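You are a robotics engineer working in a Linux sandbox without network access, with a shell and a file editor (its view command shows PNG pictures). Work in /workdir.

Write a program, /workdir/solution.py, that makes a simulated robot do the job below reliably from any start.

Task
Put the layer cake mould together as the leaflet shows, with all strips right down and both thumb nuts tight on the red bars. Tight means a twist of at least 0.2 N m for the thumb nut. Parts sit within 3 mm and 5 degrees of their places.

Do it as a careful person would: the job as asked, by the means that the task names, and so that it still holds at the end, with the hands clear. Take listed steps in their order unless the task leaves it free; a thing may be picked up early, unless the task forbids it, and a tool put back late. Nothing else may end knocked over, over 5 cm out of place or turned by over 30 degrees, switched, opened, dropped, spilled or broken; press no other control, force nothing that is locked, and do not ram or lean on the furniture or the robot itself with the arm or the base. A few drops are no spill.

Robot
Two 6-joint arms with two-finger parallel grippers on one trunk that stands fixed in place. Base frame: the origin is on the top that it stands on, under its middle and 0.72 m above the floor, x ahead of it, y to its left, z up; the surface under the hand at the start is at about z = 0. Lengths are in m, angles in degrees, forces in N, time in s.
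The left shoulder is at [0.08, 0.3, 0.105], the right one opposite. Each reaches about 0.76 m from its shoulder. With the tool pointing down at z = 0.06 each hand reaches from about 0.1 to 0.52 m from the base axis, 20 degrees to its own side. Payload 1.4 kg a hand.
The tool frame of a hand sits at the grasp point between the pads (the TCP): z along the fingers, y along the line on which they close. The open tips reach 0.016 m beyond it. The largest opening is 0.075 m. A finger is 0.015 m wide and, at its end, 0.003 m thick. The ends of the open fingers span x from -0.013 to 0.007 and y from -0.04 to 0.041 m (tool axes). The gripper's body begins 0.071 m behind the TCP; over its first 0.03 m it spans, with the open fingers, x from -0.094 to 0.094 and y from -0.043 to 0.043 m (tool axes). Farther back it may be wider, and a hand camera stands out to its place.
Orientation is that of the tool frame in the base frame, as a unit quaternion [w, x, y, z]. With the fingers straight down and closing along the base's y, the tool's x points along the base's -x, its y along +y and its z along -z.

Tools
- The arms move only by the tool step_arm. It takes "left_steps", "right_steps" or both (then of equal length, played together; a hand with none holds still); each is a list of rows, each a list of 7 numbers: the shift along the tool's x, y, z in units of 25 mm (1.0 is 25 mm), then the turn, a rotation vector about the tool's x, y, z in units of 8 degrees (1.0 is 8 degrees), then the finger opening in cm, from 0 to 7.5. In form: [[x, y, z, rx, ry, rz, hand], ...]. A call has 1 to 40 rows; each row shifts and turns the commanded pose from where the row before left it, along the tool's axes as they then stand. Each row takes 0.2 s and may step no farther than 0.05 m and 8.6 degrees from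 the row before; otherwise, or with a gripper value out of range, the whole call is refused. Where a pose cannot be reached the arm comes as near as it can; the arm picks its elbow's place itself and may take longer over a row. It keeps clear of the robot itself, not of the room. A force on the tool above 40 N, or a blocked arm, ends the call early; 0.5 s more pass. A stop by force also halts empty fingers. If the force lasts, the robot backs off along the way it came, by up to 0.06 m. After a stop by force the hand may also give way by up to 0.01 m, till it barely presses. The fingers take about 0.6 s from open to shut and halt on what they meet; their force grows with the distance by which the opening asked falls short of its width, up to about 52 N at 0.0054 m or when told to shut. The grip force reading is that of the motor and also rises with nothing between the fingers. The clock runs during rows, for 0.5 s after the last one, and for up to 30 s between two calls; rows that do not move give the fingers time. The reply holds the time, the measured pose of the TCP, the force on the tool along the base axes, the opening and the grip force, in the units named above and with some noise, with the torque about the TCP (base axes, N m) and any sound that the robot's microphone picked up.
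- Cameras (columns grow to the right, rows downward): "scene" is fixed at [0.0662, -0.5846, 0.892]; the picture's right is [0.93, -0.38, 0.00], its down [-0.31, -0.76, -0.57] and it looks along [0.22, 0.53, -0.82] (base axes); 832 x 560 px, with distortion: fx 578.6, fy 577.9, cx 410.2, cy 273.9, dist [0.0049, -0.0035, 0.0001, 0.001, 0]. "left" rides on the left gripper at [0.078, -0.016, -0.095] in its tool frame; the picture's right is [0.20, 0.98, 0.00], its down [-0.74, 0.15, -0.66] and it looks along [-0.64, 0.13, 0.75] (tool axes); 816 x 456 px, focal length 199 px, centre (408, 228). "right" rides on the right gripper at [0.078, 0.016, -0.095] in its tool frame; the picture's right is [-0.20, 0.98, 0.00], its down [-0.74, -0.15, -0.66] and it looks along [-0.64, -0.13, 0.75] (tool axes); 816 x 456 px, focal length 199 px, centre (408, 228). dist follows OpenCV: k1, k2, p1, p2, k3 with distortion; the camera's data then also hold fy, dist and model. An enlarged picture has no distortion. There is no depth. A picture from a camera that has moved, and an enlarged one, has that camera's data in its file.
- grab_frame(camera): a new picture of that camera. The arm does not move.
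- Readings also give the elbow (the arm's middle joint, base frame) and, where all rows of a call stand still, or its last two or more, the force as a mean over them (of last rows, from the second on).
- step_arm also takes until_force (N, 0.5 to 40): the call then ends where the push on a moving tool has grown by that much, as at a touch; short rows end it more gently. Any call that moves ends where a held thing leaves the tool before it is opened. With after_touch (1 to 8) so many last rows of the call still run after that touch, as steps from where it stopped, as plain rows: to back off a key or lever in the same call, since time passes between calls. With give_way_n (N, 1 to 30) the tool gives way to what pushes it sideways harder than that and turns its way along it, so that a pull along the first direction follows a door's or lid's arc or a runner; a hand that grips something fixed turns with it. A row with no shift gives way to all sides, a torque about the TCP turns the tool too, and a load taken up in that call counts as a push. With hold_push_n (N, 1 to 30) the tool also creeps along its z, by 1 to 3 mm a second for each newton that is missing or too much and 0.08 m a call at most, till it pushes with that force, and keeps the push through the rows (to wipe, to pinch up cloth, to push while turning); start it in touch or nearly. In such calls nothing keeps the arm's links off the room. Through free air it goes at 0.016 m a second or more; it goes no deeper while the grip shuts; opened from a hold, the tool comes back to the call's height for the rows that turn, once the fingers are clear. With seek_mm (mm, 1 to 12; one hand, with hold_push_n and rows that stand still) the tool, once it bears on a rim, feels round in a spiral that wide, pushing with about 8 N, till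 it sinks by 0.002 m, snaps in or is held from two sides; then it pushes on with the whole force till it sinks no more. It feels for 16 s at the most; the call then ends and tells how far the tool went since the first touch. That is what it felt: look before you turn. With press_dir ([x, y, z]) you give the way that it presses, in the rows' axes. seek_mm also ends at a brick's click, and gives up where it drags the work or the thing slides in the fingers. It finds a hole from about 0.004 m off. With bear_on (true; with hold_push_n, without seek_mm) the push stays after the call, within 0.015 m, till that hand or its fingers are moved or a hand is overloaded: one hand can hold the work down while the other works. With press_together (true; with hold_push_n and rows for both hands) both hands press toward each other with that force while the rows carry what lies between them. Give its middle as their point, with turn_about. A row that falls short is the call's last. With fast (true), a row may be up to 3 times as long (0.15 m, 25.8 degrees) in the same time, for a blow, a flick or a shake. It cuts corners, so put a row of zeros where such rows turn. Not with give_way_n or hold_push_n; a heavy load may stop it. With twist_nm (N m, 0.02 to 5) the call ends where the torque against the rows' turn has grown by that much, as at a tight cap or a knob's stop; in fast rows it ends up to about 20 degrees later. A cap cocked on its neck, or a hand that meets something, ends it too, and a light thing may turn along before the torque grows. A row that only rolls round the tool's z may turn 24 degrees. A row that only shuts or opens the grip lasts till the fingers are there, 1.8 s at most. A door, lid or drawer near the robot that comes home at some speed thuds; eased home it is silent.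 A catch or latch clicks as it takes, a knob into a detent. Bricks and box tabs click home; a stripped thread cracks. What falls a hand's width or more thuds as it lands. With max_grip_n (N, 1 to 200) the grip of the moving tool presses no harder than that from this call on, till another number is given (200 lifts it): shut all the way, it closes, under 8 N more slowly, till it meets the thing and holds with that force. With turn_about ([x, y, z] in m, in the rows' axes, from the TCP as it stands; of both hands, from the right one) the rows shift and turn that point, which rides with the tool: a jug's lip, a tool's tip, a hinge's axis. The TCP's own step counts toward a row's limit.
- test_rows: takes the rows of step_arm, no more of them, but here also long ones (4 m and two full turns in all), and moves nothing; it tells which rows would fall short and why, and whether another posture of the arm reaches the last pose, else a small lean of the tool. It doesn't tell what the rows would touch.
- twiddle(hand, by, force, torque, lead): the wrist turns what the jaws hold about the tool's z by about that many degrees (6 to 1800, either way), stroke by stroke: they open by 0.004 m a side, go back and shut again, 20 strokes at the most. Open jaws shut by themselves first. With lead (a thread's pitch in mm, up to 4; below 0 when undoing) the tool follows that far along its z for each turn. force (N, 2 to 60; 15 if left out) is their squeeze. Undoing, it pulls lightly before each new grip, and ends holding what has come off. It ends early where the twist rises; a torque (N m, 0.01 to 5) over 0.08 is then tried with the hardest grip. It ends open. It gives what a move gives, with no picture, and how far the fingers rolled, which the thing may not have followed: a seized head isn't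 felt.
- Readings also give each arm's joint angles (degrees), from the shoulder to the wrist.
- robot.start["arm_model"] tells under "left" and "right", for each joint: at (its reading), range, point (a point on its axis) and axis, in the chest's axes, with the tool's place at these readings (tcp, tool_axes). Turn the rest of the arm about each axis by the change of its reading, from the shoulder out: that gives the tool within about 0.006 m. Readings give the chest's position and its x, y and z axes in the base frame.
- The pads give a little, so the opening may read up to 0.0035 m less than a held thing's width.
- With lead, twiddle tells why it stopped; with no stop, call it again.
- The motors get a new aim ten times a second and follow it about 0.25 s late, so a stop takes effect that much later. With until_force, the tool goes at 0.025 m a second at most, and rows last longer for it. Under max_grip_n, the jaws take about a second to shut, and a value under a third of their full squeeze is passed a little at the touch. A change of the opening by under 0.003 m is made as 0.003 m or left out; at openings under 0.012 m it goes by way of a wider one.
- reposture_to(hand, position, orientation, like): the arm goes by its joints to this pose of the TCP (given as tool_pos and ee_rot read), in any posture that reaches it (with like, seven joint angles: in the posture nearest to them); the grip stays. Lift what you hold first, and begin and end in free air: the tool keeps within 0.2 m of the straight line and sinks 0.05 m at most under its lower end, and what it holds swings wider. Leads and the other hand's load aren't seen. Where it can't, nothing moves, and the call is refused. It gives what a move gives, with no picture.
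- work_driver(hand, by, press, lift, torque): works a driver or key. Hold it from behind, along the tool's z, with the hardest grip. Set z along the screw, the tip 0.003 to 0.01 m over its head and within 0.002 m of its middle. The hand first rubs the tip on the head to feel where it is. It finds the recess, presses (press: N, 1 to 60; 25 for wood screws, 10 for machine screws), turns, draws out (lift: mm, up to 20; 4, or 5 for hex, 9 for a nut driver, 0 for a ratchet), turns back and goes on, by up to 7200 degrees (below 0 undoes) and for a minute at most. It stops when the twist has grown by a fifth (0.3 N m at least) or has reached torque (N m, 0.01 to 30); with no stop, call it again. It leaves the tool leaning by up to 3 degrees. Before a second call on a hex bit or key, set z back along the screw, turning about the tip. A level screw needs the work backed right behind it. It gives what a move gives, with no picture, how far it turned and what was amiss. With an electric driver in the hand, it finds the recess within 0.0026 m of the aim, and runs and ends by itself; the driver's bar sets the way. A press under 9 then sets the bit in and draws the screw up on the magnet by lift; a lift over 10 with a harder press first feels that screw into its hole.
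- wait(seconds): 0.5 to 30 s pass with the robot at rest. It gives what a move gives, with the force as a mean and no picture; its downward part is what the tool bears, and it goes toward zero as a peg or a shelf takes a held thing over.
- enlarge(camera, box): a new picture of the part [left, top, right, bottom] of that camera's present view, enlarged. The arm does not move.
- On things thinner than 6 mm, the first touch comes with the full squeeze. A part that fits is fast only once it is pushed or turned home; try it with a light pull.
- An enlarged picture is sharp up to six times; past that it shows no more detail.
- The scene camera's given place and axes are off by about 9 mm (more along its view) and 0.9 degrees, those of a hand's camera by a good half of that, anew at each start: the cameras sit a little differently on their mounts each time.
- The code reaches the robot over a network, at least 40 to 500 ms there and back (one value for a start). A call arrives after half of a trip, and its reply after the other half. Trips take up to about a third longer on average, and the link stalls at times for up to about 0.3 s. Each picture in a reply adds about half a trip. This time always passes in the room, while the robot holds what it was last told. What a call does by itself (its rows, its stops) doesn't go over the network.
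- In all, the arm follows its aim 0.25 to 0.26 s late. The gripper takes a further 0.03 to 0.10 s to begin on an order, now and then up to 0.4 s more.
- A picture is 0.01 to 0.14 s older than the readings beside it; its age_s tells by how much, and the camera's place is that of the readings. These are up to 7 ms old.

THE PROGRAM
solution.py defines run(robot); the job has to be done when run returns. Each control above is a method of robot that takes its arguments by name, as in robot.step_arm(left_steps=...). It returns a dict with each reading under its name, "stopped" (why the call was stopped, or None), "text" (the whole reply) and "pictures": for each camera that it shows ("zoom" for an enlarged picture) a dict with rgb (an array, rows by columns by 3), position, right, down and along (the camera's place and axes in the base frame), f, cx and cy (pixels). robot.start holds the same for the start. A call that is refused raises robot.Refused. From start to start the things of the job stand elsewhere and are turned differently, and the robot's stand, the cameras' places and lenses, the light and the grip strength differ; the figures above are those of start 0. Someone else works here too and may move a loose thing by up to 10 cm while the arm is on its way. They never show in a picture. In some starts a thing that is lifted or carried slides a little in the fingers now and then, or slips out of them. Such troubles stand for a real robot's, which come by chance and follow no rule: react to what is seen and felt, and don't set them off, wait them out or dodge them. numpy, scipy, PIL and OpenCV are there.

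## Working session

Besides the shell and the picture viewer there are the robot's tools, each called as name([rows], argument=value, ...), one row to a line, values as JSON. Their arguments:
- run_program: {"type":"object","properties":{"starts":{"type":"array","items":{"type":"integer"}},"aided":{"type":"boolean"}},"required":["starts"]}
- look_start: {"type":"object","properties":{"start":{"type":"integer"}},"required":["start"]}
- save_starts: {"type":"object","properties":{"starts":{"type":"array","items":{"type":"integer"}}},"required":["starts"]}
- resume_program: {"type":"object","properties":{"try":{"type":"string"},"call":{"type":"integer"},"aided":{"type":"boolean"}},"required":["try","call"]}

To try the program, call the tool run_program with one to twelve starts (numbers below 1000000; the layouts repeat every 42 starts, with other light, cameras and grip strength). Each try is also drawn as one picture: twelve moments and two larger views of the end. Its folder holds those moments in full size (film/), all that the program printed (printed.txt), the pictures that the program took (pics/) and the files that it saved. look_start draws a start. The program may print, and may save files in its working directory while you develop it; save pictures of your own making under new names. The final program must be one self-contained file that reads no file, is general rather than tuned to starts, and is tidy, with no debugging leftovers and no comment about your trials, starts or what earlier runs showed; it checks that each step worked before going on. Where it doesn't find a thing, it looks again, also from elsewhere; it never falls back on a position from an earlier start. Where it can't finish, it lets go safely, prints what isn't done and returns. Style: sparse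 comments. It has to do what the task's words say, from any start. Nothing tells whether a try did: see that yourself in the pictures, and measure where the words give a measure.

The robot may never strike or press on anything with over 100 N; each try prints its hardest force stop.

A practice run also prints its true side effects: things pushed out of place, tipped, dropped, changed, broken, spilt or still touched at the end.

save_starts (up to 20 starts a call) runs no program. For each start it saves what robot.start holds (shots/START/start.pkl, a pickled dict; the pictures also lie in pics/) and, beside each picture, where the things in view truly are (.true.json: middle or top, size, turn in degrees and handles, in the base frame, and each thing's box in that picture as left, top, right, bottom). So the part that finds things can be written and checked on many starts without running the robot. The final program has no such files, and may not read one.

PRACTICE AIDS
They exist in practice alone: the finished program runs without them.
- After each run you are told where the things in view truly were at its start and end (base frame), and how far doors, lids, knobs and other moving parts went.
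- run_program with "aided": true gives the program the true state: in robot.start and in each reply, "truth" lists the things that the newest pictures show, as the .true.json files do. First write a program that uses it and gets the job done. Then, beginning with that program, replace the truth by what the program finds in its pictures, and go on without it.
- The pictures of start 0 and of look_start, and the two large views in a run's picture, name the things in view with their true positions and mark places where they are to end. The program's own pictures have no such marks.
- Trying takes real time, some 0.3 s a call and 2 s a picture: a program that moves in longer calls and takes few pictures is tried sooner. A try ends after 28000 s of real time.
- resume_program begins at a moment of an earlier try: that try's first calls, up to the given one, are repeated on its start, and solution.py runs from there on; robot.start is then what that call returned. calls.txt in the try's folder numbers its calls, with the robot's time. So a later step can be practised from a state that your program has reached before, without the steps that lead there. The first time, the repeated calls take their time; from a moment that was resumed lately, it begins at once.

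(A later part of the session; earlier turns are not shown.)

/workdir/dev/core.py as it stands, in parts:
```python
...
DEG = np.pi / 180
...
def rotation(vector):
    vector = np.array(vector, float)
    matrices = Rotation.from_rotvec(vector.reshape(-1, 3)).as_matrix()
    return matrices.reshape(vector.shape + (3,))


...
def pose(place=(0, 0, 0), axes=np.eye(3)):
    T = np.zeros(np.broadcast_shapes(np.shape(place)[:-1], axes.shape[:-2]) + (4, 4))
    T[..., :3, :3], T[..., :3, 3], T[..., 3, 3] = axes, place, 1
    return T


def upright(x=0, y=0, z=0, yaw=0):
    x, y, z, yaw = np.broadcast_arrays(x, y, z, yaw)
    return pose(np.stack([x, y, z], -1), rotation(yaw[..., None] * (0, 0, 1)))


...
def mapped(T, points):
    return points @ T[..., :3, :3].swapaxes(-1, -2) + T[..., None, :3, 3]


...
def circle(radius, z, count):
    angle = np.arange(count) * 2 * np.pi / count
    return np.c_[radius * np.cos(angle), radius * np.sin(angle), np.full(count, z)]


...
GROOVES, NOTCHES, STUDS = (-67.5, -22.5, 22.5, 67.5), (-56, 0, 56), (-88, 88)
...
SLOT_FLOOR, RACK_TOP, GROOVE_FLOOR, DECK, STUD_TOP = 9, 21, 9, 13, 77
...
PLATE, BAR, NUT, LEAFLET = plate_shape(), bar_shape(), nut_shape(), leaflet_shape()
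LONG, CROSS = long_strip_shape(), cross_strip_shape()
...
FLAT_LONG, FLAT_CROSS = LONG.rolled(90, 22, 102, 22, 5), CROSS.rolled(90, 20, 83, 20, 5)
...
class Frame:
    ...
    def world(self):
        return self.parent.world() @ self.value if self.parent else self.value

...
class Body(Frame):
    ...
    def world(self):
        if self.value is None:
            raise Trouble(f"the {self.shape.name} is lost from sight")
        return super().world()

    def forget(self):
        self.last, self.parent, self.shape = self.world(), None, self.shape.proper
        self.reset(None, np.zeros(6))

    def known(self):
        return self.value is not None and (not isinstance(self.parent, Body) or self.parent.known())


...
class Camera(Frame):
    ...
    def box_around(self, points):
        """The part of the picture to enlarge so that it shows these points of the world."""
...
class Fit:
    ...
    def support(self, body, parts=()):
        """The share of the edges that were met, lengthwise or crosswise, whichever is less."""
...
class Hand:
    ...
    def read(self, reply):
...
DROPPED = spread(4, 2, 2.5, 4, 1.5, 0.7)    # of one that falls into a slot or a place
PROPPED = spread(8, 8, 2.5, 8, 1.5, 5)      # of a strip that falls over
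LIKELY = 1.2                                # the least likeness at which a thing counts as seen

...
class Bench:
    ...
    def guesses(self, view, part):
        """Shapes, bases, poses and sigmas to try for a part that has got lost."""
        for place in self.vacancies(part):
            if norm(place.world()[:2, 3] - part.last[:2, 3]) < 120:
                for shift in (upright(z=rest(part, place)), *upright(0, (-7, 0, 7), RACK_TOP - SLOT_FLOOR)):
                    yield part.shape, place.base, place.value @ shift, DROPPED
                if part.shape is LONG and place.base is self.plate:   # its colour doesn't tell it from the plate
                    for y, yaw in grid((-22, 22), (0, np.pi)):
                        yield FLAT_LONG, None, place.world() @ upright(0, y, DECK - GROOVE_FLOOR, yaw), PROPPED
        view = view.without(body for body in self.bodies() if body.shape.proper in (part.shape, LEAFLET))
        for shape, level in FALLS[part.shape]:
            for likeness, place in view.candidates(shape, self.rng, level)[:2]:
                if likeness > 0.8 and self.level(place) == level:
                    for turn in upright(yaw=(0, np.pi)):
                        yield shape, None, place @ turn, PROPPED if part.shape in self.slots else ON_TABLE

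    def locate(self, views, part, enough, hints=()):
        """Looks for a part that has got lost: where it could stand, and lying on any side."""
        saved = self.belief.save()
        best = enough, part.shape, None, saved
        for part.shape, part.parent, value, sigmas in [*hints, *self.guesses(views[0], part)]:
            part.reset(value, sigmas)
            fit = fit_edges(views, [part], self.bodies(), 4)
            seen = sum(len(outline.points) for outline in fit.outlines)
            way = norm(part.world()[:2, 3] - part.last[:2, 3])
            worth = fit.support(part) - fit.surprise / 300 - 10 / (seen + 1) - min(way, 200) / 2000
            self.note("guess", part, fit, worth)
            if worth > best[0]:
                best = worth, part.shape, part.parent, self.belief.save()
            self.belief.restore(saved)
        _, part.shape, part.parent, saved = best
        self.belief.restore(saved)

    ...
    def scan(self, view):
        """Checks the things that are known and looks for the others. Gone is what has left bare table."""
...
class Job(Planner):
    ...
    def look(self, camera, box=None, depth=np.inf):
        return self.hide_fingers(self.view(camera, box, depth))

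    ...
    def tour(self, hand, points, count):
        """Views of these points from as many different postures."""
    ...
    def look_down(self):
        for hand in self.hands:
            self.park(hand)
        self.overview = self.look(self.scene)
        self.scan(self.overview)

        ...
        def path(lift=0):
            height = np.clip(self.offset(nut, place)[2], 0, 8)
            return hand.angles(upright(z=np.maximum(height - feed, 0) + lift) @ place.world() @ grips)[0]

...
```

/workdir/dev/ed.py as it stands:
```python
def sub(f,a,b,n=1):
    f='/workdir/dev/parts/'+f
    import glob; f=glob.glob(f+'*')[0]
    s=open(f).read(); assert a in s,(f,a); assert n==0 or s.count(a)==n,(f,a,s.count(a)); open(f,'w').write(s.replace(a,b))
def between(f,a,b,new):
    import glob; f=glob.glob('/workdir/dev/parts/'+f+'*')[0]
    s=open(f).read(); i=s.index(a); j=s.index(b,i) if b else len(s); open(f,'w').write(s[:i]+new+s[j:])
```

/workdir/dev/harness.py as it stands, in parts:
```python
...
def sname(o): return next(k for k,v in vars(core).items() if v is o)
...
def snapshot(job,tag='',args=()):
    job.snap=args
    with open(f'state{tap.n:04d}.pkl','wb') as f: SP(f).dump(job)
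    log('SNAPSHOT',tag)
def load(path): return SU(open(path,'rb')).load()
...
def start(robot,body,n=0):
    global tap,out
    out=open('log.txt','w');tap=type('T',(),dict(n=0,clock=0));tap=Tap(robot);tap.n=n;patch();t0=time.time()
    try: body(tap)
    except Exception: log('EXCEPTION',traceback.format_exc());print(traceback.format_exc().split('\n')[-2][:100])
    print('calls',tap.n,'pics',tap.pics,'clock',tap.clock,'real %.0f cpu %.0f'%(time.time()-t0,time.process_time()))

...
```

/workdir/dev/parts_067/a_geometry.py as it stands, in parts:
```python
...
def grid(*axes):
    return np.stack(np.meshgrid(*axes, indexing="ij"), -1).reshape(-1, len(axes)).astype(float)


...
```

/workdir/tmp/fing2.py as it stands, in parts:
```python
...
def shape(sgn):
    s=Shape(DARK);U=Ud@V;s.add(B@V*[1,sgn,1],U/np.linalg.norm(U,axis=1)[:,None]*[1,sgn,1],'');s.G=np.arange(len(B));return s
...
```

View /workdir/tmp/m.png

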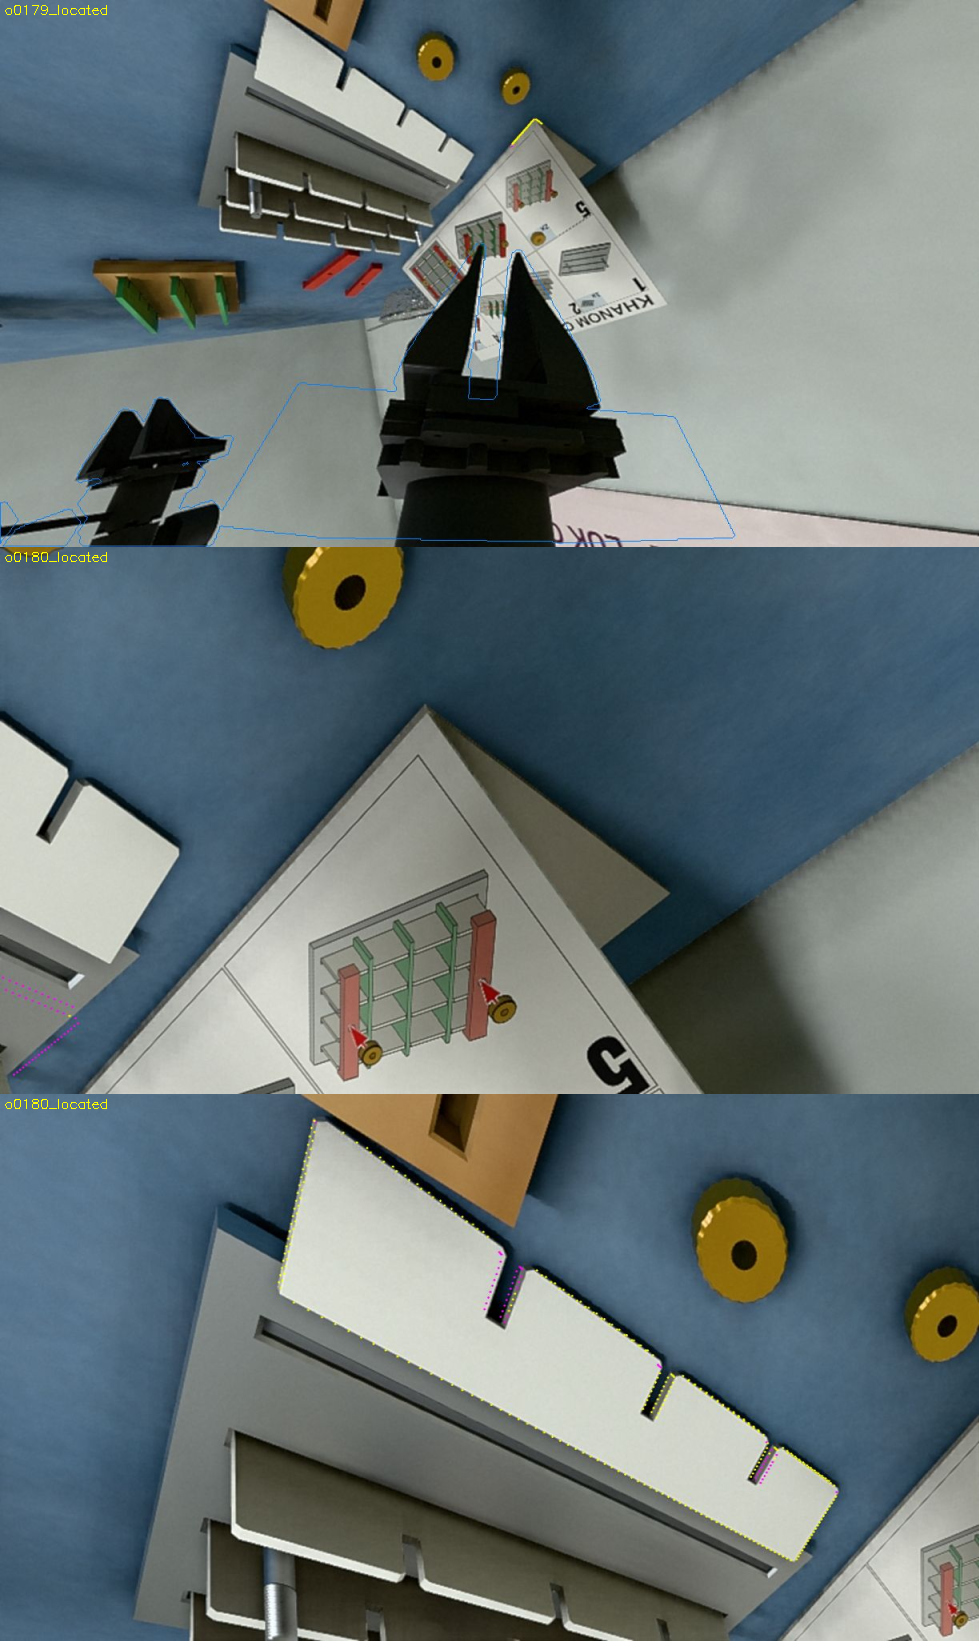

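```bash
cd /workdir; cat dev/parts/d_vision.py
```

```text
# Vision

def camera_pose(picture):
    axes = np.array([picture["right"], picture["down"], picture["along"]]).T
    return pose(1000 * np.array(picture["position"]), rotation(rotvec(axes)))


def log_colours(rgb):
    logs = np.log(cv2.GaussianBlur(rgb.astype(np.float32), (0, 0), 0.7) + 6)
    return logs[..., 0] - logs[..., 1], logs[..., 2] - logs[..., 1], logs.mean(2)


def table_tone(rgb):
    """The colour of the blue table top, by which a camera's cast is taken out."""
    red, blue, light = log_colours(rgb)
    tone, least = np.array([-0.25, 0.13, np.log(110)]), 0.1
    for _ in range(3):
        table = (blue - red > least) & (blue > -0.05) & (light > np.log(45))
        if table.mean() > 0.02:
            tone = np.array([np.median(channel[table]) for channel in (red, blue, light)])
            least = tone[1] - tone[0] - 0.1
    return tone


class Camera(Frame):
    def __init__(self, belief, name, picture, value, sigmas, parent=None):
        super().__init__(belief, value, sigmas, parent)
        self.name, self.nominal, self.tone = name, value, table_tone(picture["rgb"])
        self.f, self.size = picture["f"], np.array(picture["rgb"].shape[1::-1])

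    def box_around(self, points):
        """The part of the picture to enlarge so that it shows these points of the world."""
        local = mapped(inv(self.world()), points)
        pixels = np.clip(local[:, :2] / np.maximum(local[:, 2:], 1) * self.f + self.size / 2, 0, self.size)
        half = np.clip(0.55 * (np.ptp(pixels, axis=0) / self.size).max(), 1 / 8, 1 / 2.5) * self.size
        middle = np.clip((pixels.min(0) + pixels.max(0)) / 2, half, self.size - half)
        return np.rint([*(middle - half), *(middle + half)]).astype(int).tolist()


class View:
    """A picture without distortion, with a colour label for each pixel. Nothing beyond depth is masked."""

    def __init__(self, camera, picture, depth):
        self.camera, self.f, self.depth = camera, float(picture["f"]), depth
        self.centre = np.array([picture["cx"], picture["cy"]]) - 0.5
        rgb = np.ascontiguousarray(picture["rgb"])
        if "dist" in picture:
            lens, ideal = (np.c_[np.diag([self.f, fy, 0])[:, :2], [*self.centre, 1]]
                           for fy in (picture["fy"], self.f))
            rgb = cv2.undistort(rgb, lens, np.array(picture["dist"], float), None, ideal)
        self.image = rgb.astype(np.float32)
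        self.size = np.array(rgb.shape[1::-1])
        self.hidden = np.zeros(rgb.shape[:2], np.uint8)
        red, blue, light = (channel - tone for channel, tone in zip(log_colours(rgb), camera.tone))
        red, blue = red - 0.27, blue + 0.14
        rules = {RED: (red > 0.55) & (blue > -1.2 * red),
                 GREEN: (red < -0.22) & (blue < -0.25),
                 BRASS: (red > 0) & (blue < -1.3),
                 WOOD: (red > 0.05) & (blue < -0.4),
                 DARK: (light < -1.5) | ((light < -0.62) & (blue - red < 0.2)
                                         & (abs(red) < 0.25) & (blue > -0.4)),
                 TABLE: (blue - red > 0.17) & (blue > -0.08),
                 PALE: (abs(red) < 0.2) & (blue > -0.35) & (blue < 0.15)}
        self.label = np.select(list(rules.values()), list(rules), OTHER).astype(np.uint8)

    def pixels(self, points):
        return points[..., :2] / np.maximum(points[..., 2:], 1e-3) * self.f + self.centre

    def lookup(self, layer, pixels, outside):
        index = np.rint(np.clip(pixels, -1, self.size)).astype(int) + 1
        return np.pad(layer, 1, constant_values=outside)[index[..., 1], index[..., 0]]

    def hide(self, points):
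        """Masks the convex hull of these points of the world."""
        local = mapped(inv(self.camera.world()), points)
        local = local[norm(local, axis=1) < self.depth]
        if len(local) and local[:, 2].min() > 5:
            hull = cv2.convexHull(np.rint(self.pixels(local)).astype(np.int32))
            for layer, mark in ((self.hidden, 1), (self.label, OTHER)):
                cv2.fillConvexPoly(layer, hull, mark)
                cv2.polylines(layer, [hull], True, mark, 1 + round(self.f / 70))

    def without(self, bodies):
        """A copy in which these bodies are masked."""
        view = copy(self)
        view.hidden, view.label = self.hidden.copy(), self.label.copy()
        for body in bodies:
            view.hide(mapped(body.world(), body.shape.points))
        return view

    def likeness(self, shape, poses):
        """How well the colours fit the shape at each of these poses; 2 is perfect."""
        local = inv(self.camera.world()) @ poses
        return sum(worth[self.lookup(self.label, self.pixels(mapped(local, points)), OTHER)].mean(-1)
                   for points, worth in shape.patches)

    def best_match(self, shape, start, cov, rng):
        """The likeliest twist of the pose start within cov, by the cross-entropy method."""
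        mean, least, prior = np.zeros(6), 0.002 * cov, inv(cov + 1e-12 * np.eye(6))
        for _ in range(9):
            trials = rng.multivariate_normal(mean, cov, 500, method="eigh")
            scores = self.likeness(shape, start @ twist(trials))
            scores -= 0.004 * (trials @ prior * trials).sum(1)
            best = trials[np.argsort(-scores)[:40]]
            cov = (best - mean).T @ (best - mean) / len(best) + least
            mean = best.mean(0)
        return mean

    def candidates(self, shape, rng, level=0):
        """The best poses for a shape anywhere on this level, with their likeness."""
        rows, columns = np.nonzero(np.isin(self.label, shape.colours))
        eye = self.camera.world()
        rays = np.c_[(np.c_[columns, rows] - self.centre) / self.f, 1 + 0 * rows] @ eye[:3, :3].T
        x, y, _ = (eye[:3, 3] + rays * (level + shape.height - eye[2, 3]) / np.minimum(rays[:, 2:], -1e-6)).T
        near = (x > 50) & (x < 750) & (abs(y) < 650)
        cells = np.unique(np.rint(np.c_[x, y][near] / 5), axis=0) * 5
        if not len(cells):
            return []
        x, y = cells[rng.integers(len(cells), size=min(6000, 30 * len(cells)))].T
        poses = upright(x, y, level, rng.uniform(-np.pi, np.pi, len(x)))
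        scores, found = self.likeness(shape, poses), []
        while len(found) < 5 and scores.max() > 0.3:
            start = poses[scores.argmax()]
            scores[norm(poses[:, :3, 3] - start[:3, 3], axis=1) < 30] = 0
            cov = np.diag(spread(15, 15, 0, 0, 0, 15) ** 2)
            best = start @ twist(self.best_match(shape, start, cov, rng))
            found.append((self.likeness(shape, best), best))
        return sorted(found, key=lambda pair: -pair[0])


def occluded(eye, points, solids):
    hidden = np.zeros(len(points), bool)
    for shape, place in solids:
        local = mapped(inv(place), np.vstack([eye, points]))
        rays = (local[1:] - local[0])[:, None] + 1e-9
        faces = (shape.boxes + [[0.05], [-0.05]] - local[0]).swapaxes(0, 1)[:, None] / rays
        enter, leave = faces.min(0).max(2), faces.max(0).min(2)
        hidden |= ((enter < leave) & (enter < 1) & (leave > 0)).any(1)
    return hidden


class Outline:
    """The edge points of a body that a view should show, and the edges found near them."""

    def __init__(self, view, body, solids):
        self.view, self.body = view, body
        T = body.seen_from(view.camera)
        points, tangents = body.shape.edges_from(inv(T)[:3, 3])
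        local = mapped(T, points)
        pixels = view.pixels(local)
        shown = (view.lookup(view.hidden, pixels, 1) == 0) & (local[:, 2] > 20)
        shown &= ((pixels > 3) & (pixels < view.size - 4)).all(1)
        shown &= norm(np.cross(local, tangents @ T[:3, :3].T), axis=1) > 0.12 * norm(local, axis=1)
        shown[shown] = ~occluded(view.camera.world()[:3, 3], mapped(body.world(), points[shown]), solids)
        self.points, self.tangents = points[shown], tangents[shown]
        self.jacobian = body.jacobian_from(view.camera)

    def search(self, reach):
        view, T = self.view, self.body.seen_from(self.view.camera)
        self.pixels = view.pixels(mapped(T, self.points))
        along = view.pixels(mapped(T, self.points + 0.1 * self.tangents)) - self.pixels
        along = (along / norm(along, axis=1, keepdims=True))[:, None]
        self.normals = along[..., ::-1] * (-1, 1)
        steps = np.arange(-np.ceil(reach) - 2, np.ceil(reach) + 2.1, 0.5)
        line = self.pixels[:, None] + steps[:, None] * self.normals
        profile = sum(cv2.remap(view.image, (line + side * along).astype(np.float32), None,
                                cv2.INTER_LINEAR, borderMode=cv2.BORDER_REPLICATE)
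                      for side in (-1.2, 0, 1.2)) / 3
        slope = norm(profile[:, 3:] - profile[:, :-3], axis=2)
        light = norm(profile[:, 4:-1] + profile[:, 1:-4], axis=2) / 2
        before, peak, after = slope[:, :-2], slope[:, 1:-1], slope[:, 2:]
        bend = np.minimum(before - 2 * peak + after, -1e-6)
        self.offsets = steps[2:-3] + 0.25 + 0.25 * np.clip((before - after) / bend, -1, 1)
        self.strength = (peak > before) * (peak >= after) * np.clip((peak - 5) / (0.3 * light + 15), 0, 1)
        spots = self.pixels[:, None] + self.offsets[..., None] * self.normals
        sides = view.lookup(view.label, np.array([spots - 2 * self.normals, spots + 2 * self.normals]), OTHER)
        self.strength *= np.where(np.isin(sides, self.body.shape.colours).any(0), 1, 0.15)
        self.strength *= view.lookup(view.hidden, spots, 1) == 0

    def pull(self, sigma):
        """Information matrix and gradient for the body's pose; also weighs each point."""
        T = self.body.seen_from(self.view.camera)
        local, normals = mapped(T, self.points), self.normals[:, 0]
        gaps = self.offsets - ((self.view.pixels(local) - self.pixels) * normals).sum(1)[:, None]
        shares = self.strength * np.exp(-0.5 * (gaps / sigma) ** 2)
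        total = shares.sum(1) + 1e-9
        self.weights = total / (total + 0.12)
        slopes = np.c_[normals, -(normals * local[:, :2]).sum(1) / local[:, 2]]
        slopes = slopes * self.view.f / local[:, 2:] @ T[:3, :3]
        J = np.c_[slopes, np.cross(self.points, slopes)]
        weighted = J.T * self.weights / (3 * sigma ** 2)
        information, gradient = weighted @ J, weighted @ ((shares * gaps).sum(1) / total)
        damping = np.eye(6) + information * spread(0.12, 0.12, 0.12, 0.05, 0.05, 0.03) ** 2
        return solve(damping, information), solve(damping, gradient)


class Fit:
    """How well edges were met, and how unlikely the change was that it took (chi squared)."""

    def __init__(self, outlines, surprise):
        self.outlines, self.surprise = outlines, surprise

    def support(self, body, parts=()):
        """The share of the edges that were met, lengthwise or crosswise, whichever is less."""
        views = {}
        for outline in self.outlines:
            if outline.body in (body, *parts):
                runs = outline.tangents @ outline.body.seen_from(body)[:3, :3].T
                views.setdefault(outline.view, []).append(np.c_[outline.weights, abs(runs[:, :2]) < 0.8])
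        tables = [np.vstack(rows) for rows in views.values()]
        shares = [min(rows[across > 0, 0].mean() for across in rows.T[1:] if across.sum() >= 7) for rows in tables]
        return np.average(shares, weights=list(map(len, tables))) if tables else 0.0


def fit_edges(views, bodies, solids, blur):
    """Updates the belief so that the bodies' edges meet the views'; blur is the doubt in pixels."""
    belief, finest = bodies[0].belief, 0.7
    prior, errors = belief.save(), np.zeros(len(belief.cov))
    sigmas = np.geomspace(blur, finest, max(2, int(np.log(blur / finest) / 0.4) + 2))
    for level, sigma in enumerate(sigmas):
        if level in (0, len(sigmas) - 2):
            places = [(body.shape, body.world()) for body in solids]
            outlines = [Outline(view, body, places) for view in views for body in bodies]
            outlines = [outline for outline in outlines if len(outline.points) >= 15]
        for outline in outlines:
            outline.search(2.5 * sigma)
        for _ in range(4):
            information, gradient = np.zeros_like(belief.cov), np.zeros_like(errors)
            for outline in outlines:
                own_information, own_gradient = outline.pull(sigma)
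                information += outline.jacobian.T @ own_information @ outline.jacobian
                gradient += outline.jacobian.T @ own_gradient
            cov = solve(np.eye(len(errors)) + prior[0] @ information, prior[0])
            errors += 1.3 * (cov @ (gradient + information @ errors) - errors)
            belief.restore(prior)
            belief.shift(errors)
    belief.cov = (cov + cov.T) / 2
    return Fit(outlines, abs(errors @ gradient))
```

```bash
cd /workdir; cat > solution.py <<'EOF'
import sys,os,re; sys.path.insert(0,'/workdir/dev')
import harness as H, core, numpy as np
from core import *
def body(robot):
    job=H.load('/workdir/runs/068_start138/state0177.pkl')
    part,place=job.snap
    r=robot.wait(seconds=0.5)
    for h in job.hands:
        h.read(r);h.command=h.arm.q.copy();h.sag[:]=0
    job.active=job.hands[0];job.watcher=None;job.hands[0].opening=20
    part.parent,part.value=place;part.handled=True;part.forget()
    job.look_down()
    for hand in job.hands:
        for view in job.tour(hand,part.last[:3,3]*(1,1,0)+circle(100,0,12),3):
            job.scan(view)
            box=view.camera.box_around(mapped(place.world()@upright(0,38)@pose(axes=rotation((90*DEG,0,0))),1.3*(LONG.points-(0,0,22))))
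            H.snapshot(job,'view',(part,view,job.look(view.camera,box)))
def run(robot): H.start(robot,body,169)
EOF
```

```text
(no output)
```

resume_program(try="067_start138", call=169, aided=true)

```text
start 138: the program ran to its end; ended at 292 s after 33 calls; force stops 0; side effects: none; picture: runs/077_start138/film.png
truly, at the start (base frame, m): mould base plate middle [0.406, 0.06, 0.039], turned -6.0 degrees; long mould strip middle [0.22, 0.319, 0.031], turned -90.0 degrees; long mould strip middle [0.26, 0.32, 0.031], turned -90.0 degrees; long mould strip middle [0.3, 0.32, 0.031], turned -90.0 degrees; long mould strip middle [0.34, 0.32, 0.031], turned -90.0 degrees; cross mould strip middle [0.222, -0.263, 0.029], turned -86.0 degrees; cross mould strip middle [0.262, -0.261, 0.029], turned -86.0 degrees; cross mould strip middle [0.302, -0.258, 0.029], turned -86.0 degrees; clamp bar middle [0.44, -0.177, 0.008], turned -104.0 degrees; clamp bar middle [0.519, -0.231, 0.008], turned 88.0 degrees; thumb nut middle [0.495, 0.264, 0.008], turned -29.0 degrees; thumb nut middle [0.416, 0.238, 0.008], turned -80.0 degrees; long strip holder middle [0.28, 0.32, 0.011], turned -90.0 degrees; cross strip holder middle [0.262, -0.261, 0.011], turned -86.0 degrees; sieve middle [0.67, -0.39, 0.046], turned -100.0 degrees; leaflet middle [0.667, 0.052, 0.133], turned -86.0 degrees
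truly, at the end (base frame, m): mould base plate middle [0.406, 0.06, 0.039], turned -6.0 degrees; long mould strip middle [0.417, 0.165, 0.01], turned 174.0 degrees; long mould strip middle [0.403, 0.038, 0.031], turned 174.0 degrees; long mould strip middle [0.399, -0.007, 0.031], turned 174.0 degrees; long mould strip middle [0.408, 0.083, 0.031], turned 174.0 degrees; cross mould strip middle [0.222, -0.263, 0.029], turned -86.0 degrees; cross mould strip middle [0.262, -0.261, 0.029], turned -86.0 degrees; cross mould strip middle [0.302, -0.258, 0.029], turned -86.0 degrees; clamp bar middle [0.44, -0.177, 0.008], turned -104.0 degrees; clamp bar middle [0.519, -0.231, 0.008], turned 88.0 degrees; thumb nut middle [0.495, 0.264, 0.008], turned -29.0 degrees; thumb nut middle [0.416, 0.238, 0.008], turned -80.0 degrees; long strip holder middle [0.279, 0.32, 0.011], turned -90.0 degrees; cross strip holder middle [0.262, -0.261, 0.011], turned -86.0 degrees; leaflet middle [0.667, 0.052, 0.133], turned -86.0 degrees
calls 202 pics 13 clock 290.3 real 43 cpu 14
```

```bash
cd /workdir; cp dev/solution_067.py solution.py; ls runs/077_start138/*.pkl; cat > tmp/loc.py <<'EOF'
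import sys,glob,time; sys.path.insert(0,'/workdir/dev')
import harness as H, core
from core import *
print({H.sname(s):len(s.points) for s in (LONG,CROSS,BAR,NUT)})
rows=[]
def note(self,tag,part,fit,worth):
    W=inv(self.plate.world())@part.world()@part.shape.side
    rows.append((worth,mapped(W,np.array([[0,0,22]]))[0].round(),round(np.arccos(np.clip(W[2,2],-1,1))/DEG),sum(len(o.points) for o in fit.outlines)))
Job.note=note
for f in sorted(glob.glob('/workdir/runs/077_start138/*.pkl')):
    for seed in range(int(sys.argv[1])):
        job=H.load(f);part,view,zoom=job.snap;job.rng=np.random.default_rng(seed);rows.clear();t=time.time()
        job.locate([view,job.overview],part,0.55)
        rows.sort(key=lambda r:-r[0]);s=' | '.join('%.2f %s t%d n%d'%r for r in rows[:2])
        if part.known():
            hint,last=(part.shape,part.parent,part.value,DROPPED),part.last;part.forget();part.last=last;rows.clear()
            job.locate([zoom,job.overview],part,0.45,[hint]);rows.sort(key=lambda r:-r[0]);s+='  => '+' | '.join('%.2f %s t%d n%d'%r for r in rows[:2])
        print(f[-8:-4],view.camera.name[0],s,'%.0fs'%(time.time()-t),flush=True)
EOF
OMP_NUM_THREADS=1 python tmp/loc.py 2
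```

```text
runs/077_start138/state0180.pkl
runs/077_start138/state0184.pkl
runs/077_start138/state0188.pkl
runs/077_start138/state0194.pkl
runs/077_start138/state0198.pkl
runs/077_start138/state0202.pkl
{'LONG': 464, 'CROSS': 424, 'BAR': 358, 'NUT': 168}
0180 l 0.52 [233. 206.   4.] t92 n92 | 0.52 [233. 206.   4.] t92 n92 3s
0180 l 0.53 [233. 206.   4.] t92 n98 | 0.51 [-2. 35. 15.] t87 n49 2s
0184 l 0.56 [-13.  40.  10.] t86 n272 | 0.43 [ 2. 65. 23.] t2 n520  => 0.63 [ -1. 105.  11.] t111 n678 | 0.57 [-13.  41.  11.] t89 n172 5s
0184 l 0.56 [-13.  40.  10.] t86 n272 | 0.43 [ 2. 65. 23.] t2 n520  => 0.63 [ -1. 105.  11.] t111 n678 | 0.57 [-13.  41.  11.] t89 n172 5s
0188 l 0.40 [ -3. 102.  13.] t107 n368 | 0.35 [-6. 44. 17.] t92 n162 2s
0188 l 0.40 [ -3. 102.  13.] t107 n368 | 0.35 [-6. 44. 17.] t92 n162 2s
0194 r 0.69 [-13.  41.  13.] t84 n222 | 0.55 [ -2. 102.  13.] t73 n281  => 0.59 [-13.  44.  14.] t88 n209 | 0.54 [ -0. 100.  12.] t104 n349 5s
0194 r 0.69 [-13.  41.  13.] t84 n222 | 0.55 [ -2. 102.  13.] t73 n281  => 0.59 [-13.  44.  14.] t88 n209 | 0.54 [ -0. 100.  12.] t104 n349 5s
0198 r 0.63 [ -1. 104.  11.] t107 n369 | 0.61 [ -2. 104.  12.] t72 n230  => 0.72 [ -1. 105.  11.] t110 n675 | 0.41 [ 8. 47. 15.] t90 n129 4s
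0198 r 0.63 [ -1. 104.  11.] t107 n369 | 0.61 [ -2. 104.  12.] t72 n230  => 0.72 [ -1. 105.  11.] t110 n675 | 0.41 [ 8. 47. 15.] t90 n129 4s
0202 r 0.65 [  2. 105.   4.] t88 n248 | 0.65 [  1. 106.   5.] t95 n355  => 0.55 [  2. 105.   4.] t86 n247 | 0.32 [  4. 101.   6.] t88 n245 4s
0202 r 0.42 [11. 34. 15.] t85 n42 | 0.41 [-5. 72. 16.] t73 n394 2s
```

```bash
cd /workdir/dev; cat > /tmp/e.py <<'EOF'
from ed import *
sub('f','''                    for y, yaw in grid((-22, 22), (0, np.pi)):
                        yield FLAT_LONG, None, place.world() @ upright(0, y, DECK - GROOVE_FLOOR, yaw), PROPPED
''','''                    falls = list(upright(0, (-22, 22), DECK - GROOVE_FLOOR))
                    if abs(place.value[1, 3]) == max(GROOVES):   # over the plate's edge
                        side = np.sign(place.value[1, 3])
                        falls += [pose((0, y * side, z), rotation((-20 * DEG * side, 0, 0))) for y, z in OVERHANGS]
                    for fall in falls:
                        for turn in upright(yaw=(0, np.pi)):
                            yield FLAT_LONG, None, place.world() @ fall @ turn, PROPPED
''')
sub('f','''LIKELY = 1.2 ''','''OVERHANGS = (31, -1), (38, -1)
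LIKELY = 1.2 ''')
sub('f','''            worth = fit.support(part) - fit.surprise / 300 - 10 / (seen + 1) - min(way, 200) / 2000
''','''            hidden = max(10 / (seen + 1), 1 - 2.5 * seen / len(part.shape.points))
            worth = fit.support(part) - fit.surprise / 300 - hidden - min(way, 200) / 2000
''')
EOF
PYTHONPATH=/workdir/dev python /tmp/e.py; ./build.sh; cd ..; OMP_NUM_THREADS=1 python tmp/loc.py 1; sed -n 1,88p dev/parts/a_geometry.py
```

```text
{'LONG': 464, 'CROSS': 424, 'BAR': 358, 'NUT': 168}
0180 l 0.74 [ -1. 106.  11.] t112 n677 | 0.74 [ -1. 106.  11.] t112 n677  => 0.60 [ -1. 106.  10.] t111 n677 | 0.60 [ -1. 106.  10.] t111 n677 7s
0184 l 0.78 [ -2. 106.  12.] t111 n678 | 0.56 [ -2. 105.  11.] t71 n276  => 0.66 [ -2. 105.  11.] t111 n678 | 0.66 [ -2. 105.  11.] t111 n678 6s
0188 l 0.76 [ -3. 104.  12.] t111 n659 | 0.76 [ -3. 104.  12.] t111 n659  => 0.73 [ -2. 105.  11.] t111 n659 | 0.73 [ -2. 105.  11.] t110 n659 6s
0194 r 0.76 [ -0. 107.   9.] t110 n357 | 0.69 [-13.  41.  13.] t84 n222  => 0.65 [ -1. 106.  10.] t110 n642 | 0.64 [ -1. 106.  10.] t110 n642 7s
0198 r 0.78 [ -1. 105.  10.] t108 n376 | 0.72 [ -2. 105.  12.] t111 n675  => 0.72 [ -1. 105.  11.] t110 n675 | 0.72 [ -1. 105.  11.] t110 n675 6s
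0202 r 0.75 [ -1. 106.  10.] t109 n548 | 0.65 [  2. 105.   4.] t88 n248  => 0.75 [ -0. 107.   9.] t110 n591 | 0.75 [ -0. 107.  10.] t110 n593 6s
"""Puts the layer cake mould together: long strips, cross strips, clamp bars, thumb nuts.

One Kalman filter holds the errors of the arms, the cameras and the things. Each picture
updates it by fitting the edges of the things' shapes. Lengths are in mm and angles in
radians, except in calls to the robot.
"""
from contextlib import suppress
from copy import copy
from typing import NamedTuple

import cv2
import numpy as np
from numpy.linalg import inv, norm, solve
from scipy.optimize import linear_sum_assignment
from scipy.spatial import KDTree
from scipy.spatial.transform import Rotation

DEG = np.pi / 180
TABLE, PALE, WOOD, BRASS, GREEN, RED, DARK, OTHER = range(8)


class Trouble(Exception):
    """A step did not work."""


# Geometry

def rotation(vector):
    vector = np.array(vector, float)
    matrices = Rotation.from_rotvec(vector.reshape(-1, 3)).as_matrix()
    return matrices.reshape(vector.shape + (3,))


def rotvec(matrix):
    vectors = Rotation.from_matrix(matrix.reshape(-1, 3, 3)).as_rotvec()
    return vectors.reshape(matrix.shape[:-1])


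def pose(place=(0, 0, 0), axes=np.eye(3)):
    T = np.zeros(np.broadcast_shapes(np.shape(place)[:-1], axes.shape[:-2]) + (4, 4))
    T[..., :3, :3], T[..., :3, 3], T[..., 3, 3] = axes, place, 1
    return T


def upright(x=0, y=0, z=0, yaw=0):
    x, y, z, yaw = np.broadcast_arrays(x, y, z, yaw)
    return pose(np.stack([x, y, z], -1), rotation(yaw[..., None] * (0, 0, 1)))


def raised(poses, heights):
    return upright(z=np.reshape(heights, (-1,) + (1,) * (poses.ndim - 2))) @ poses


def twist(x):
    return pose(x[..., :3], rotation(x[..., 3:]))


def untwist(T):
    return np.concatenate([T[..., :3, 3], rotvec(T[..., :3, :3])], -1)


def mapped(T, points):
    return points @ T[..., :3, :3].swapaxes(-1, -2) + T[..., None, :3, 3]


def adjoint(T):
    R = T[:3, :3]
    return np.block([[R, np.cross(T[:3, 3], R.T).T], [0 * R, R]])


def spread(*mm_and_degrees):
    return np.array(mm_and_degrees) * np.repeat([1, DEG], 3)


def grid(*axes):
    return np.stack(np.meshgrid(*axes, indexing="ij"), -1).reshape(-1, len(axes)).astype(float)


def circle(radius, z, count):
    angle = np.arange(count) * 2 * np.pi / count
    return np.c_[radius * np.cos(angle), radius * np.sin(angle), np.full(count, z)]


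def border(x, y, z, count=12):
    along = np.linspace(-1, 1, count)
    return np.vstack([grid(x * along, (-y, y), z), grid((-x, x), y * along, z)])
```

```bash
cd /workdir; ls; ls dev; ls runs | tail -20; cmp solution.py dev/solution_067.py && echo same; cat dev/build.sh; cat dev/final.py
```

```text
__pycache__
an1.py
dev
mont.py
pics
runs
shots
solution.py
start0
tmp
__pycache__
base.py
build.sh
core.py
ed.py
final.py
harness.py
parts
parts_036
parts_038
parts_046
parts_055
parts_060
parts_067
parts_v1
solution_046.py
solution_055.py
solution_058.py
solution_060.py
solution_067.py
sum.sh
vis.py
067_start138
067_start140
067_start141
067_start145
067_start146
067_start147
067_start151
067_start156
067_start158
067_start162
068_start138
069_start138
070_start138
071_start138
072_start138
073_start138
074_start138
075_start138
076_start138
077_start138
same
#!/bin/sh
cd /workdir/dev; cat parts/*.py > core.py
import re
s=open('/workdir/dev/core.py').read()
s=s.replace('''    def note(self, *arguments):
        pass

''','')
s=re.sub(r'(?m)^ *self\.note\(.*\)\n','',s)
assert 'note(' not in s
open('/workdir/solution.py','w').write(s.rstrip()+'\n')
print(len(s.split('\n')),max(map(len,s.split('\n'))))
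```

```bash
cd /workdir/dev; diff -ru parts_067 parts; wc -l parts/*
```

```text
diff -ru parts_067/e_arm.py parts/e_arm.py
--- parts_067/e_arm.py	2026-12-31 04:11:38.967869847 +0000
+++ parts/e_arm.py	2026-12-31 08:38:32.577477600 +0000
@@ -223,13 +223,13 @@
     def withdraw(self, way):
         self.follow(self.straight(self.tool.world() @ upright(z=-way)), 8)
 
-    def reach(self, goal):
+    def reach(self, goal, tolerance):
         """Goes straight to the goal, making up for a joint that sticks; tells if it got there."""
         path = self.straight(goal)
         stopped = self.follow(path, 5, free=False)
         if not stopped and 4 < norm(self.miss(path[-1])[:3]) < 10:
             stopped = self.send([self.command + 0.7 * (path[-1] - self.arm.q)] * 2)
-        return not stopped and norm(self.miss(path[-1])[:3]) < 6
+        return not stopped and norm(self.miss(path[-1])[:3]) < tolerance
 
     def swing(self, q):
         """Goes through free air by the joints. This also tells the robot's own command anew."""
@@ -267,10 +267,10 @@
     def grip(self, opening):
         self.send([self.command] * 2, opening)
 
-    def clasp(self, goal, width, name):
-        """Goes to the goal and shuts the fingers on a thing of this width."""
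+    def clasp(self, goal, width, name, press=0):
+        """Goes to the goal, which may lie press too low, and shuts the fingers on a thing of this width."""
         opening = self.opening
-        if not self.reach(goal):
+        if not self.reach(goal, 6 + press / 2):
             raise Trouble(f"the fingers don't get to the {name}")
         self.grip(0)
         if not self.holds(width):
diff -ru parts_067/f_bench.py parts/f_bench.py
--- parts_067/f_bench.py	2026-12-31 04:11:38.967922973 +0000
+++ parts/f_bench.py	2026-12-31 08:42:12.403416054 +0000
@@ -5,6 +5,7 @@
 SETTLING = spread(1, 1, 1, 1.5, 0.7, 0.5)   # of a part that is let go
 DROPPED = spread(4, 2, 2.5, 4, 1.5, 0.7)    # of one that falls into a slot or a place
 PROPPED = spread(8, 8, 2.5, 8, 1.5, 5)      # of a strip that falls over
+OVERHANGS = (31, -1), (38, -1)
 LIKELY = 1.2                                # the least likeness at which a thing counts as seen
 
 
@@ -166,8 +167,13 @@
                 for shift in (upright(z=rest(part, place)), *upright(0, (-7, 0, 7), RACK_TOP - SLOT_FLOOR)):
                     yield part.shape, place.base, place.value @ shift, DROPPED
                 if part.shape is LONG and place.base is self.plate:   # its colour doesn't tell it from the plate
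-                    for y, yaw in grid((-22, 22), (0, np.pi)):
-                        yield FLAT_LONG, None, place.world() @ upright(0, y, DECK - GROOVE_FLOOR, yaw), PROPPED
+                    falls = list(upright(0, (-22, 22), DECK - GROOVE_FLOOR))
+                    if abs(place.value[1, 3]) == max(GROOVES):   # over the plate's edge
+                        side = np.sign(place.value[1, 3])
+                        falls += [pose((0, y * side, z), rotation((-20 * DEG * side, 0, 0))) for y, z in OVERHANGS]
+                    for fall in falls:
+                        for turn in upright(yaw=(0, np.pi)):
+                            yield FLAT_LONG, None, place.world() @ fall @ turn, PROPPED
         view = view.without(body for body in self.bodies() if body.shape.proper in (part.shape, LEAFLET))
         for shape, level in FALLS[part.shape]:
             for likeness, place in view.candidates(shape, self.rng, level)[:2]:
@@ -184,7 +190,8 @@
             fit = fit_edges(views, [part], self.bodies(), 4)
             seen = sum(len(outline.points) for outline in fit.outlines)
             way = norm(part.world()[:2, 3] - part.last[:2, 3])
-            worth = fit.support(part) - fit.surprise / 300 - 10 / (seen + 1) - min(way, 200) / 2000
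+            hidden = max(10 / (seen + 1), 1 - 2.5 * seen / len(part.shape.points))
+            worth = fit.support(part) - fit.surprise / 300 - hidden - min(way, 200) / 2000
             self.note("guess", part, fit, worth)
             if worth > best[0]:
                 best = worth, part.shape, part.parent, self.belief.save()
diff -ru parts_067/h_job.py parts/h_job.py
--- parts_067/h_job.py	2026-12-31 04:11:38.968007887 +0000
+++ parts/h_job.py	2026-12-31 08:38:32.578505644 +0000
@@ -152,7 +152,7 @@
             part.forget()
             raise Trouble(f"the {part.shape.name} is not where it was")
         hand.settle(origin.world() @ above, 3)
-        hand.clasp(origin.world() @ raised(grip, -kind.press)[0], kind.width, part.shape.name)
+        hand.clasp(origin.world() @ raised(grip, -kind.press)[0], kind.width, part.shape.name, kind.press)
 
     def take(self, hand, part, grip):
         """Notes that the fingers hold a part, which they have drawn true to their pads."""
@@ -270,6 +270,8 @@
         part = hand.held
         kind = KINDS[part.shape]
         hand.relax()
+        if part.shape in self.slots:
+            hand.grip(kind.width + 4)   # so near, the fingers catch a strip that starts to tip
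         hand.grip(kind.opening)
         part.attach(place.base)
         hand.held = None
   88 parts/a_geometry.py
  208 parts/b_shapes.py
  100 parts/c_belief.py
  240 parts/d_vision.py
  280 parts/e_arm.py
  239 parts/f_bench.py
  272 parts/g_plan.py
  483 parts/h_job.py
 1910 total
```

```bash
cd /workdir/dev; cat > /tmp/e.py <<'EOF'
from ed import *
sub('f','OVERHANGS = (31, -1), (38, -1)\n','OVERHANGS = (31, -1), (38, -1)              # how far aside and up such a strip lies, if over the plate\'s edge\n')
sub('f','''== max(GROOVES):   # over the plate's edge\n''','''== max(GROOVES):\n''')
EOF
PYTHONPATH=/workdir/dev python /tmp/e.py; ./build.sh; python final.py; cd ..; python -c "import solution"; cp solution.py dev/solution_078.py; cp -r dev/parts dev/parts_078; diff dev/solution_067.py solution.py; grep -n '#' solution.py | wc -l
```

```text
1901 120
862c862
<     def reach(self, goal):
---
>     def reach(self, goal, tolerance):
868c868
<         return not stopped and norm(self.miss(path[-1])[:3]) < 6
---
>         return not stopped and norm(self.miss(path[-1])[:3]) < tolerance
906,907c906,907
<     def clasp(self, goal, width, name):
<         """Goes to the goal and shuts the fingers on a thing of this width."""
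---
>     def clasp(self, goal, width, name, press=0):
>         """Goes to the goal, which may lie press too low, and shuts the fingers on a thing of this width."""
909c909
<         if not self.reach(goal):
---
>         if not self.reach(goal, 6 + press / 2):
923a924
> OVERHANGS = (31, -1), (38, -1)              # how far aside and up such a strip lies, if over the plate's edge
1085,1086c1086,1092
<                     for y, yaw in grid((-22, 22), (0, np.pi)):
<                         yield FLAT_LONG, None, place.world() @ upright(0, y, DECK - GROOVE_FLOOR, yaw), PROPPED
---
>                     falls = list(upright(0, (-22, 22), DECK - GROOVE_FLOOR))
>                     if abs(place.value[1, 3]) == max(GROOVES):
>                         side = np.sign(place.value[1, 3])
>                         falls += [pose((0, y * side, z), rotation((-20 * DEG * side, 0, 0))) for y, z in OVERHANGS]
>                     for fall in falls:
>                         for turn in upright(yaw=(0, np.pi)):
>                             yield FLAT_LONG, None, place.world() @ fall @ turn, PROPPED
1103c1109,1110
<             worth = fit.support(part) - fit.surprise / 300 - 10 / (seen + 1) - min(way, 200) / 2000
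---
>             hidden = max(10 / (seen + 1), 1 - 2.5 * seen / len(part.shape.points))
>             worth = fit.support(part) - fit.surprise / 300 - hidden - min(way, 200) / 2000
1574c1581
<         hand.clasp(origin.world() @ raised(grip, -kind.press)[0], kind.width, part.shape.name)
---
>         hand.clasp(origin.world() @ raised(grip, -kind.press)[0], kind.width, part.shape.name, kind.press)
1689a1697,1698
>         if part.shape in self.slots:
>             hand.grip(kind.width + 4)   # so near, the fingers catch a strip that starts to tip
43
```

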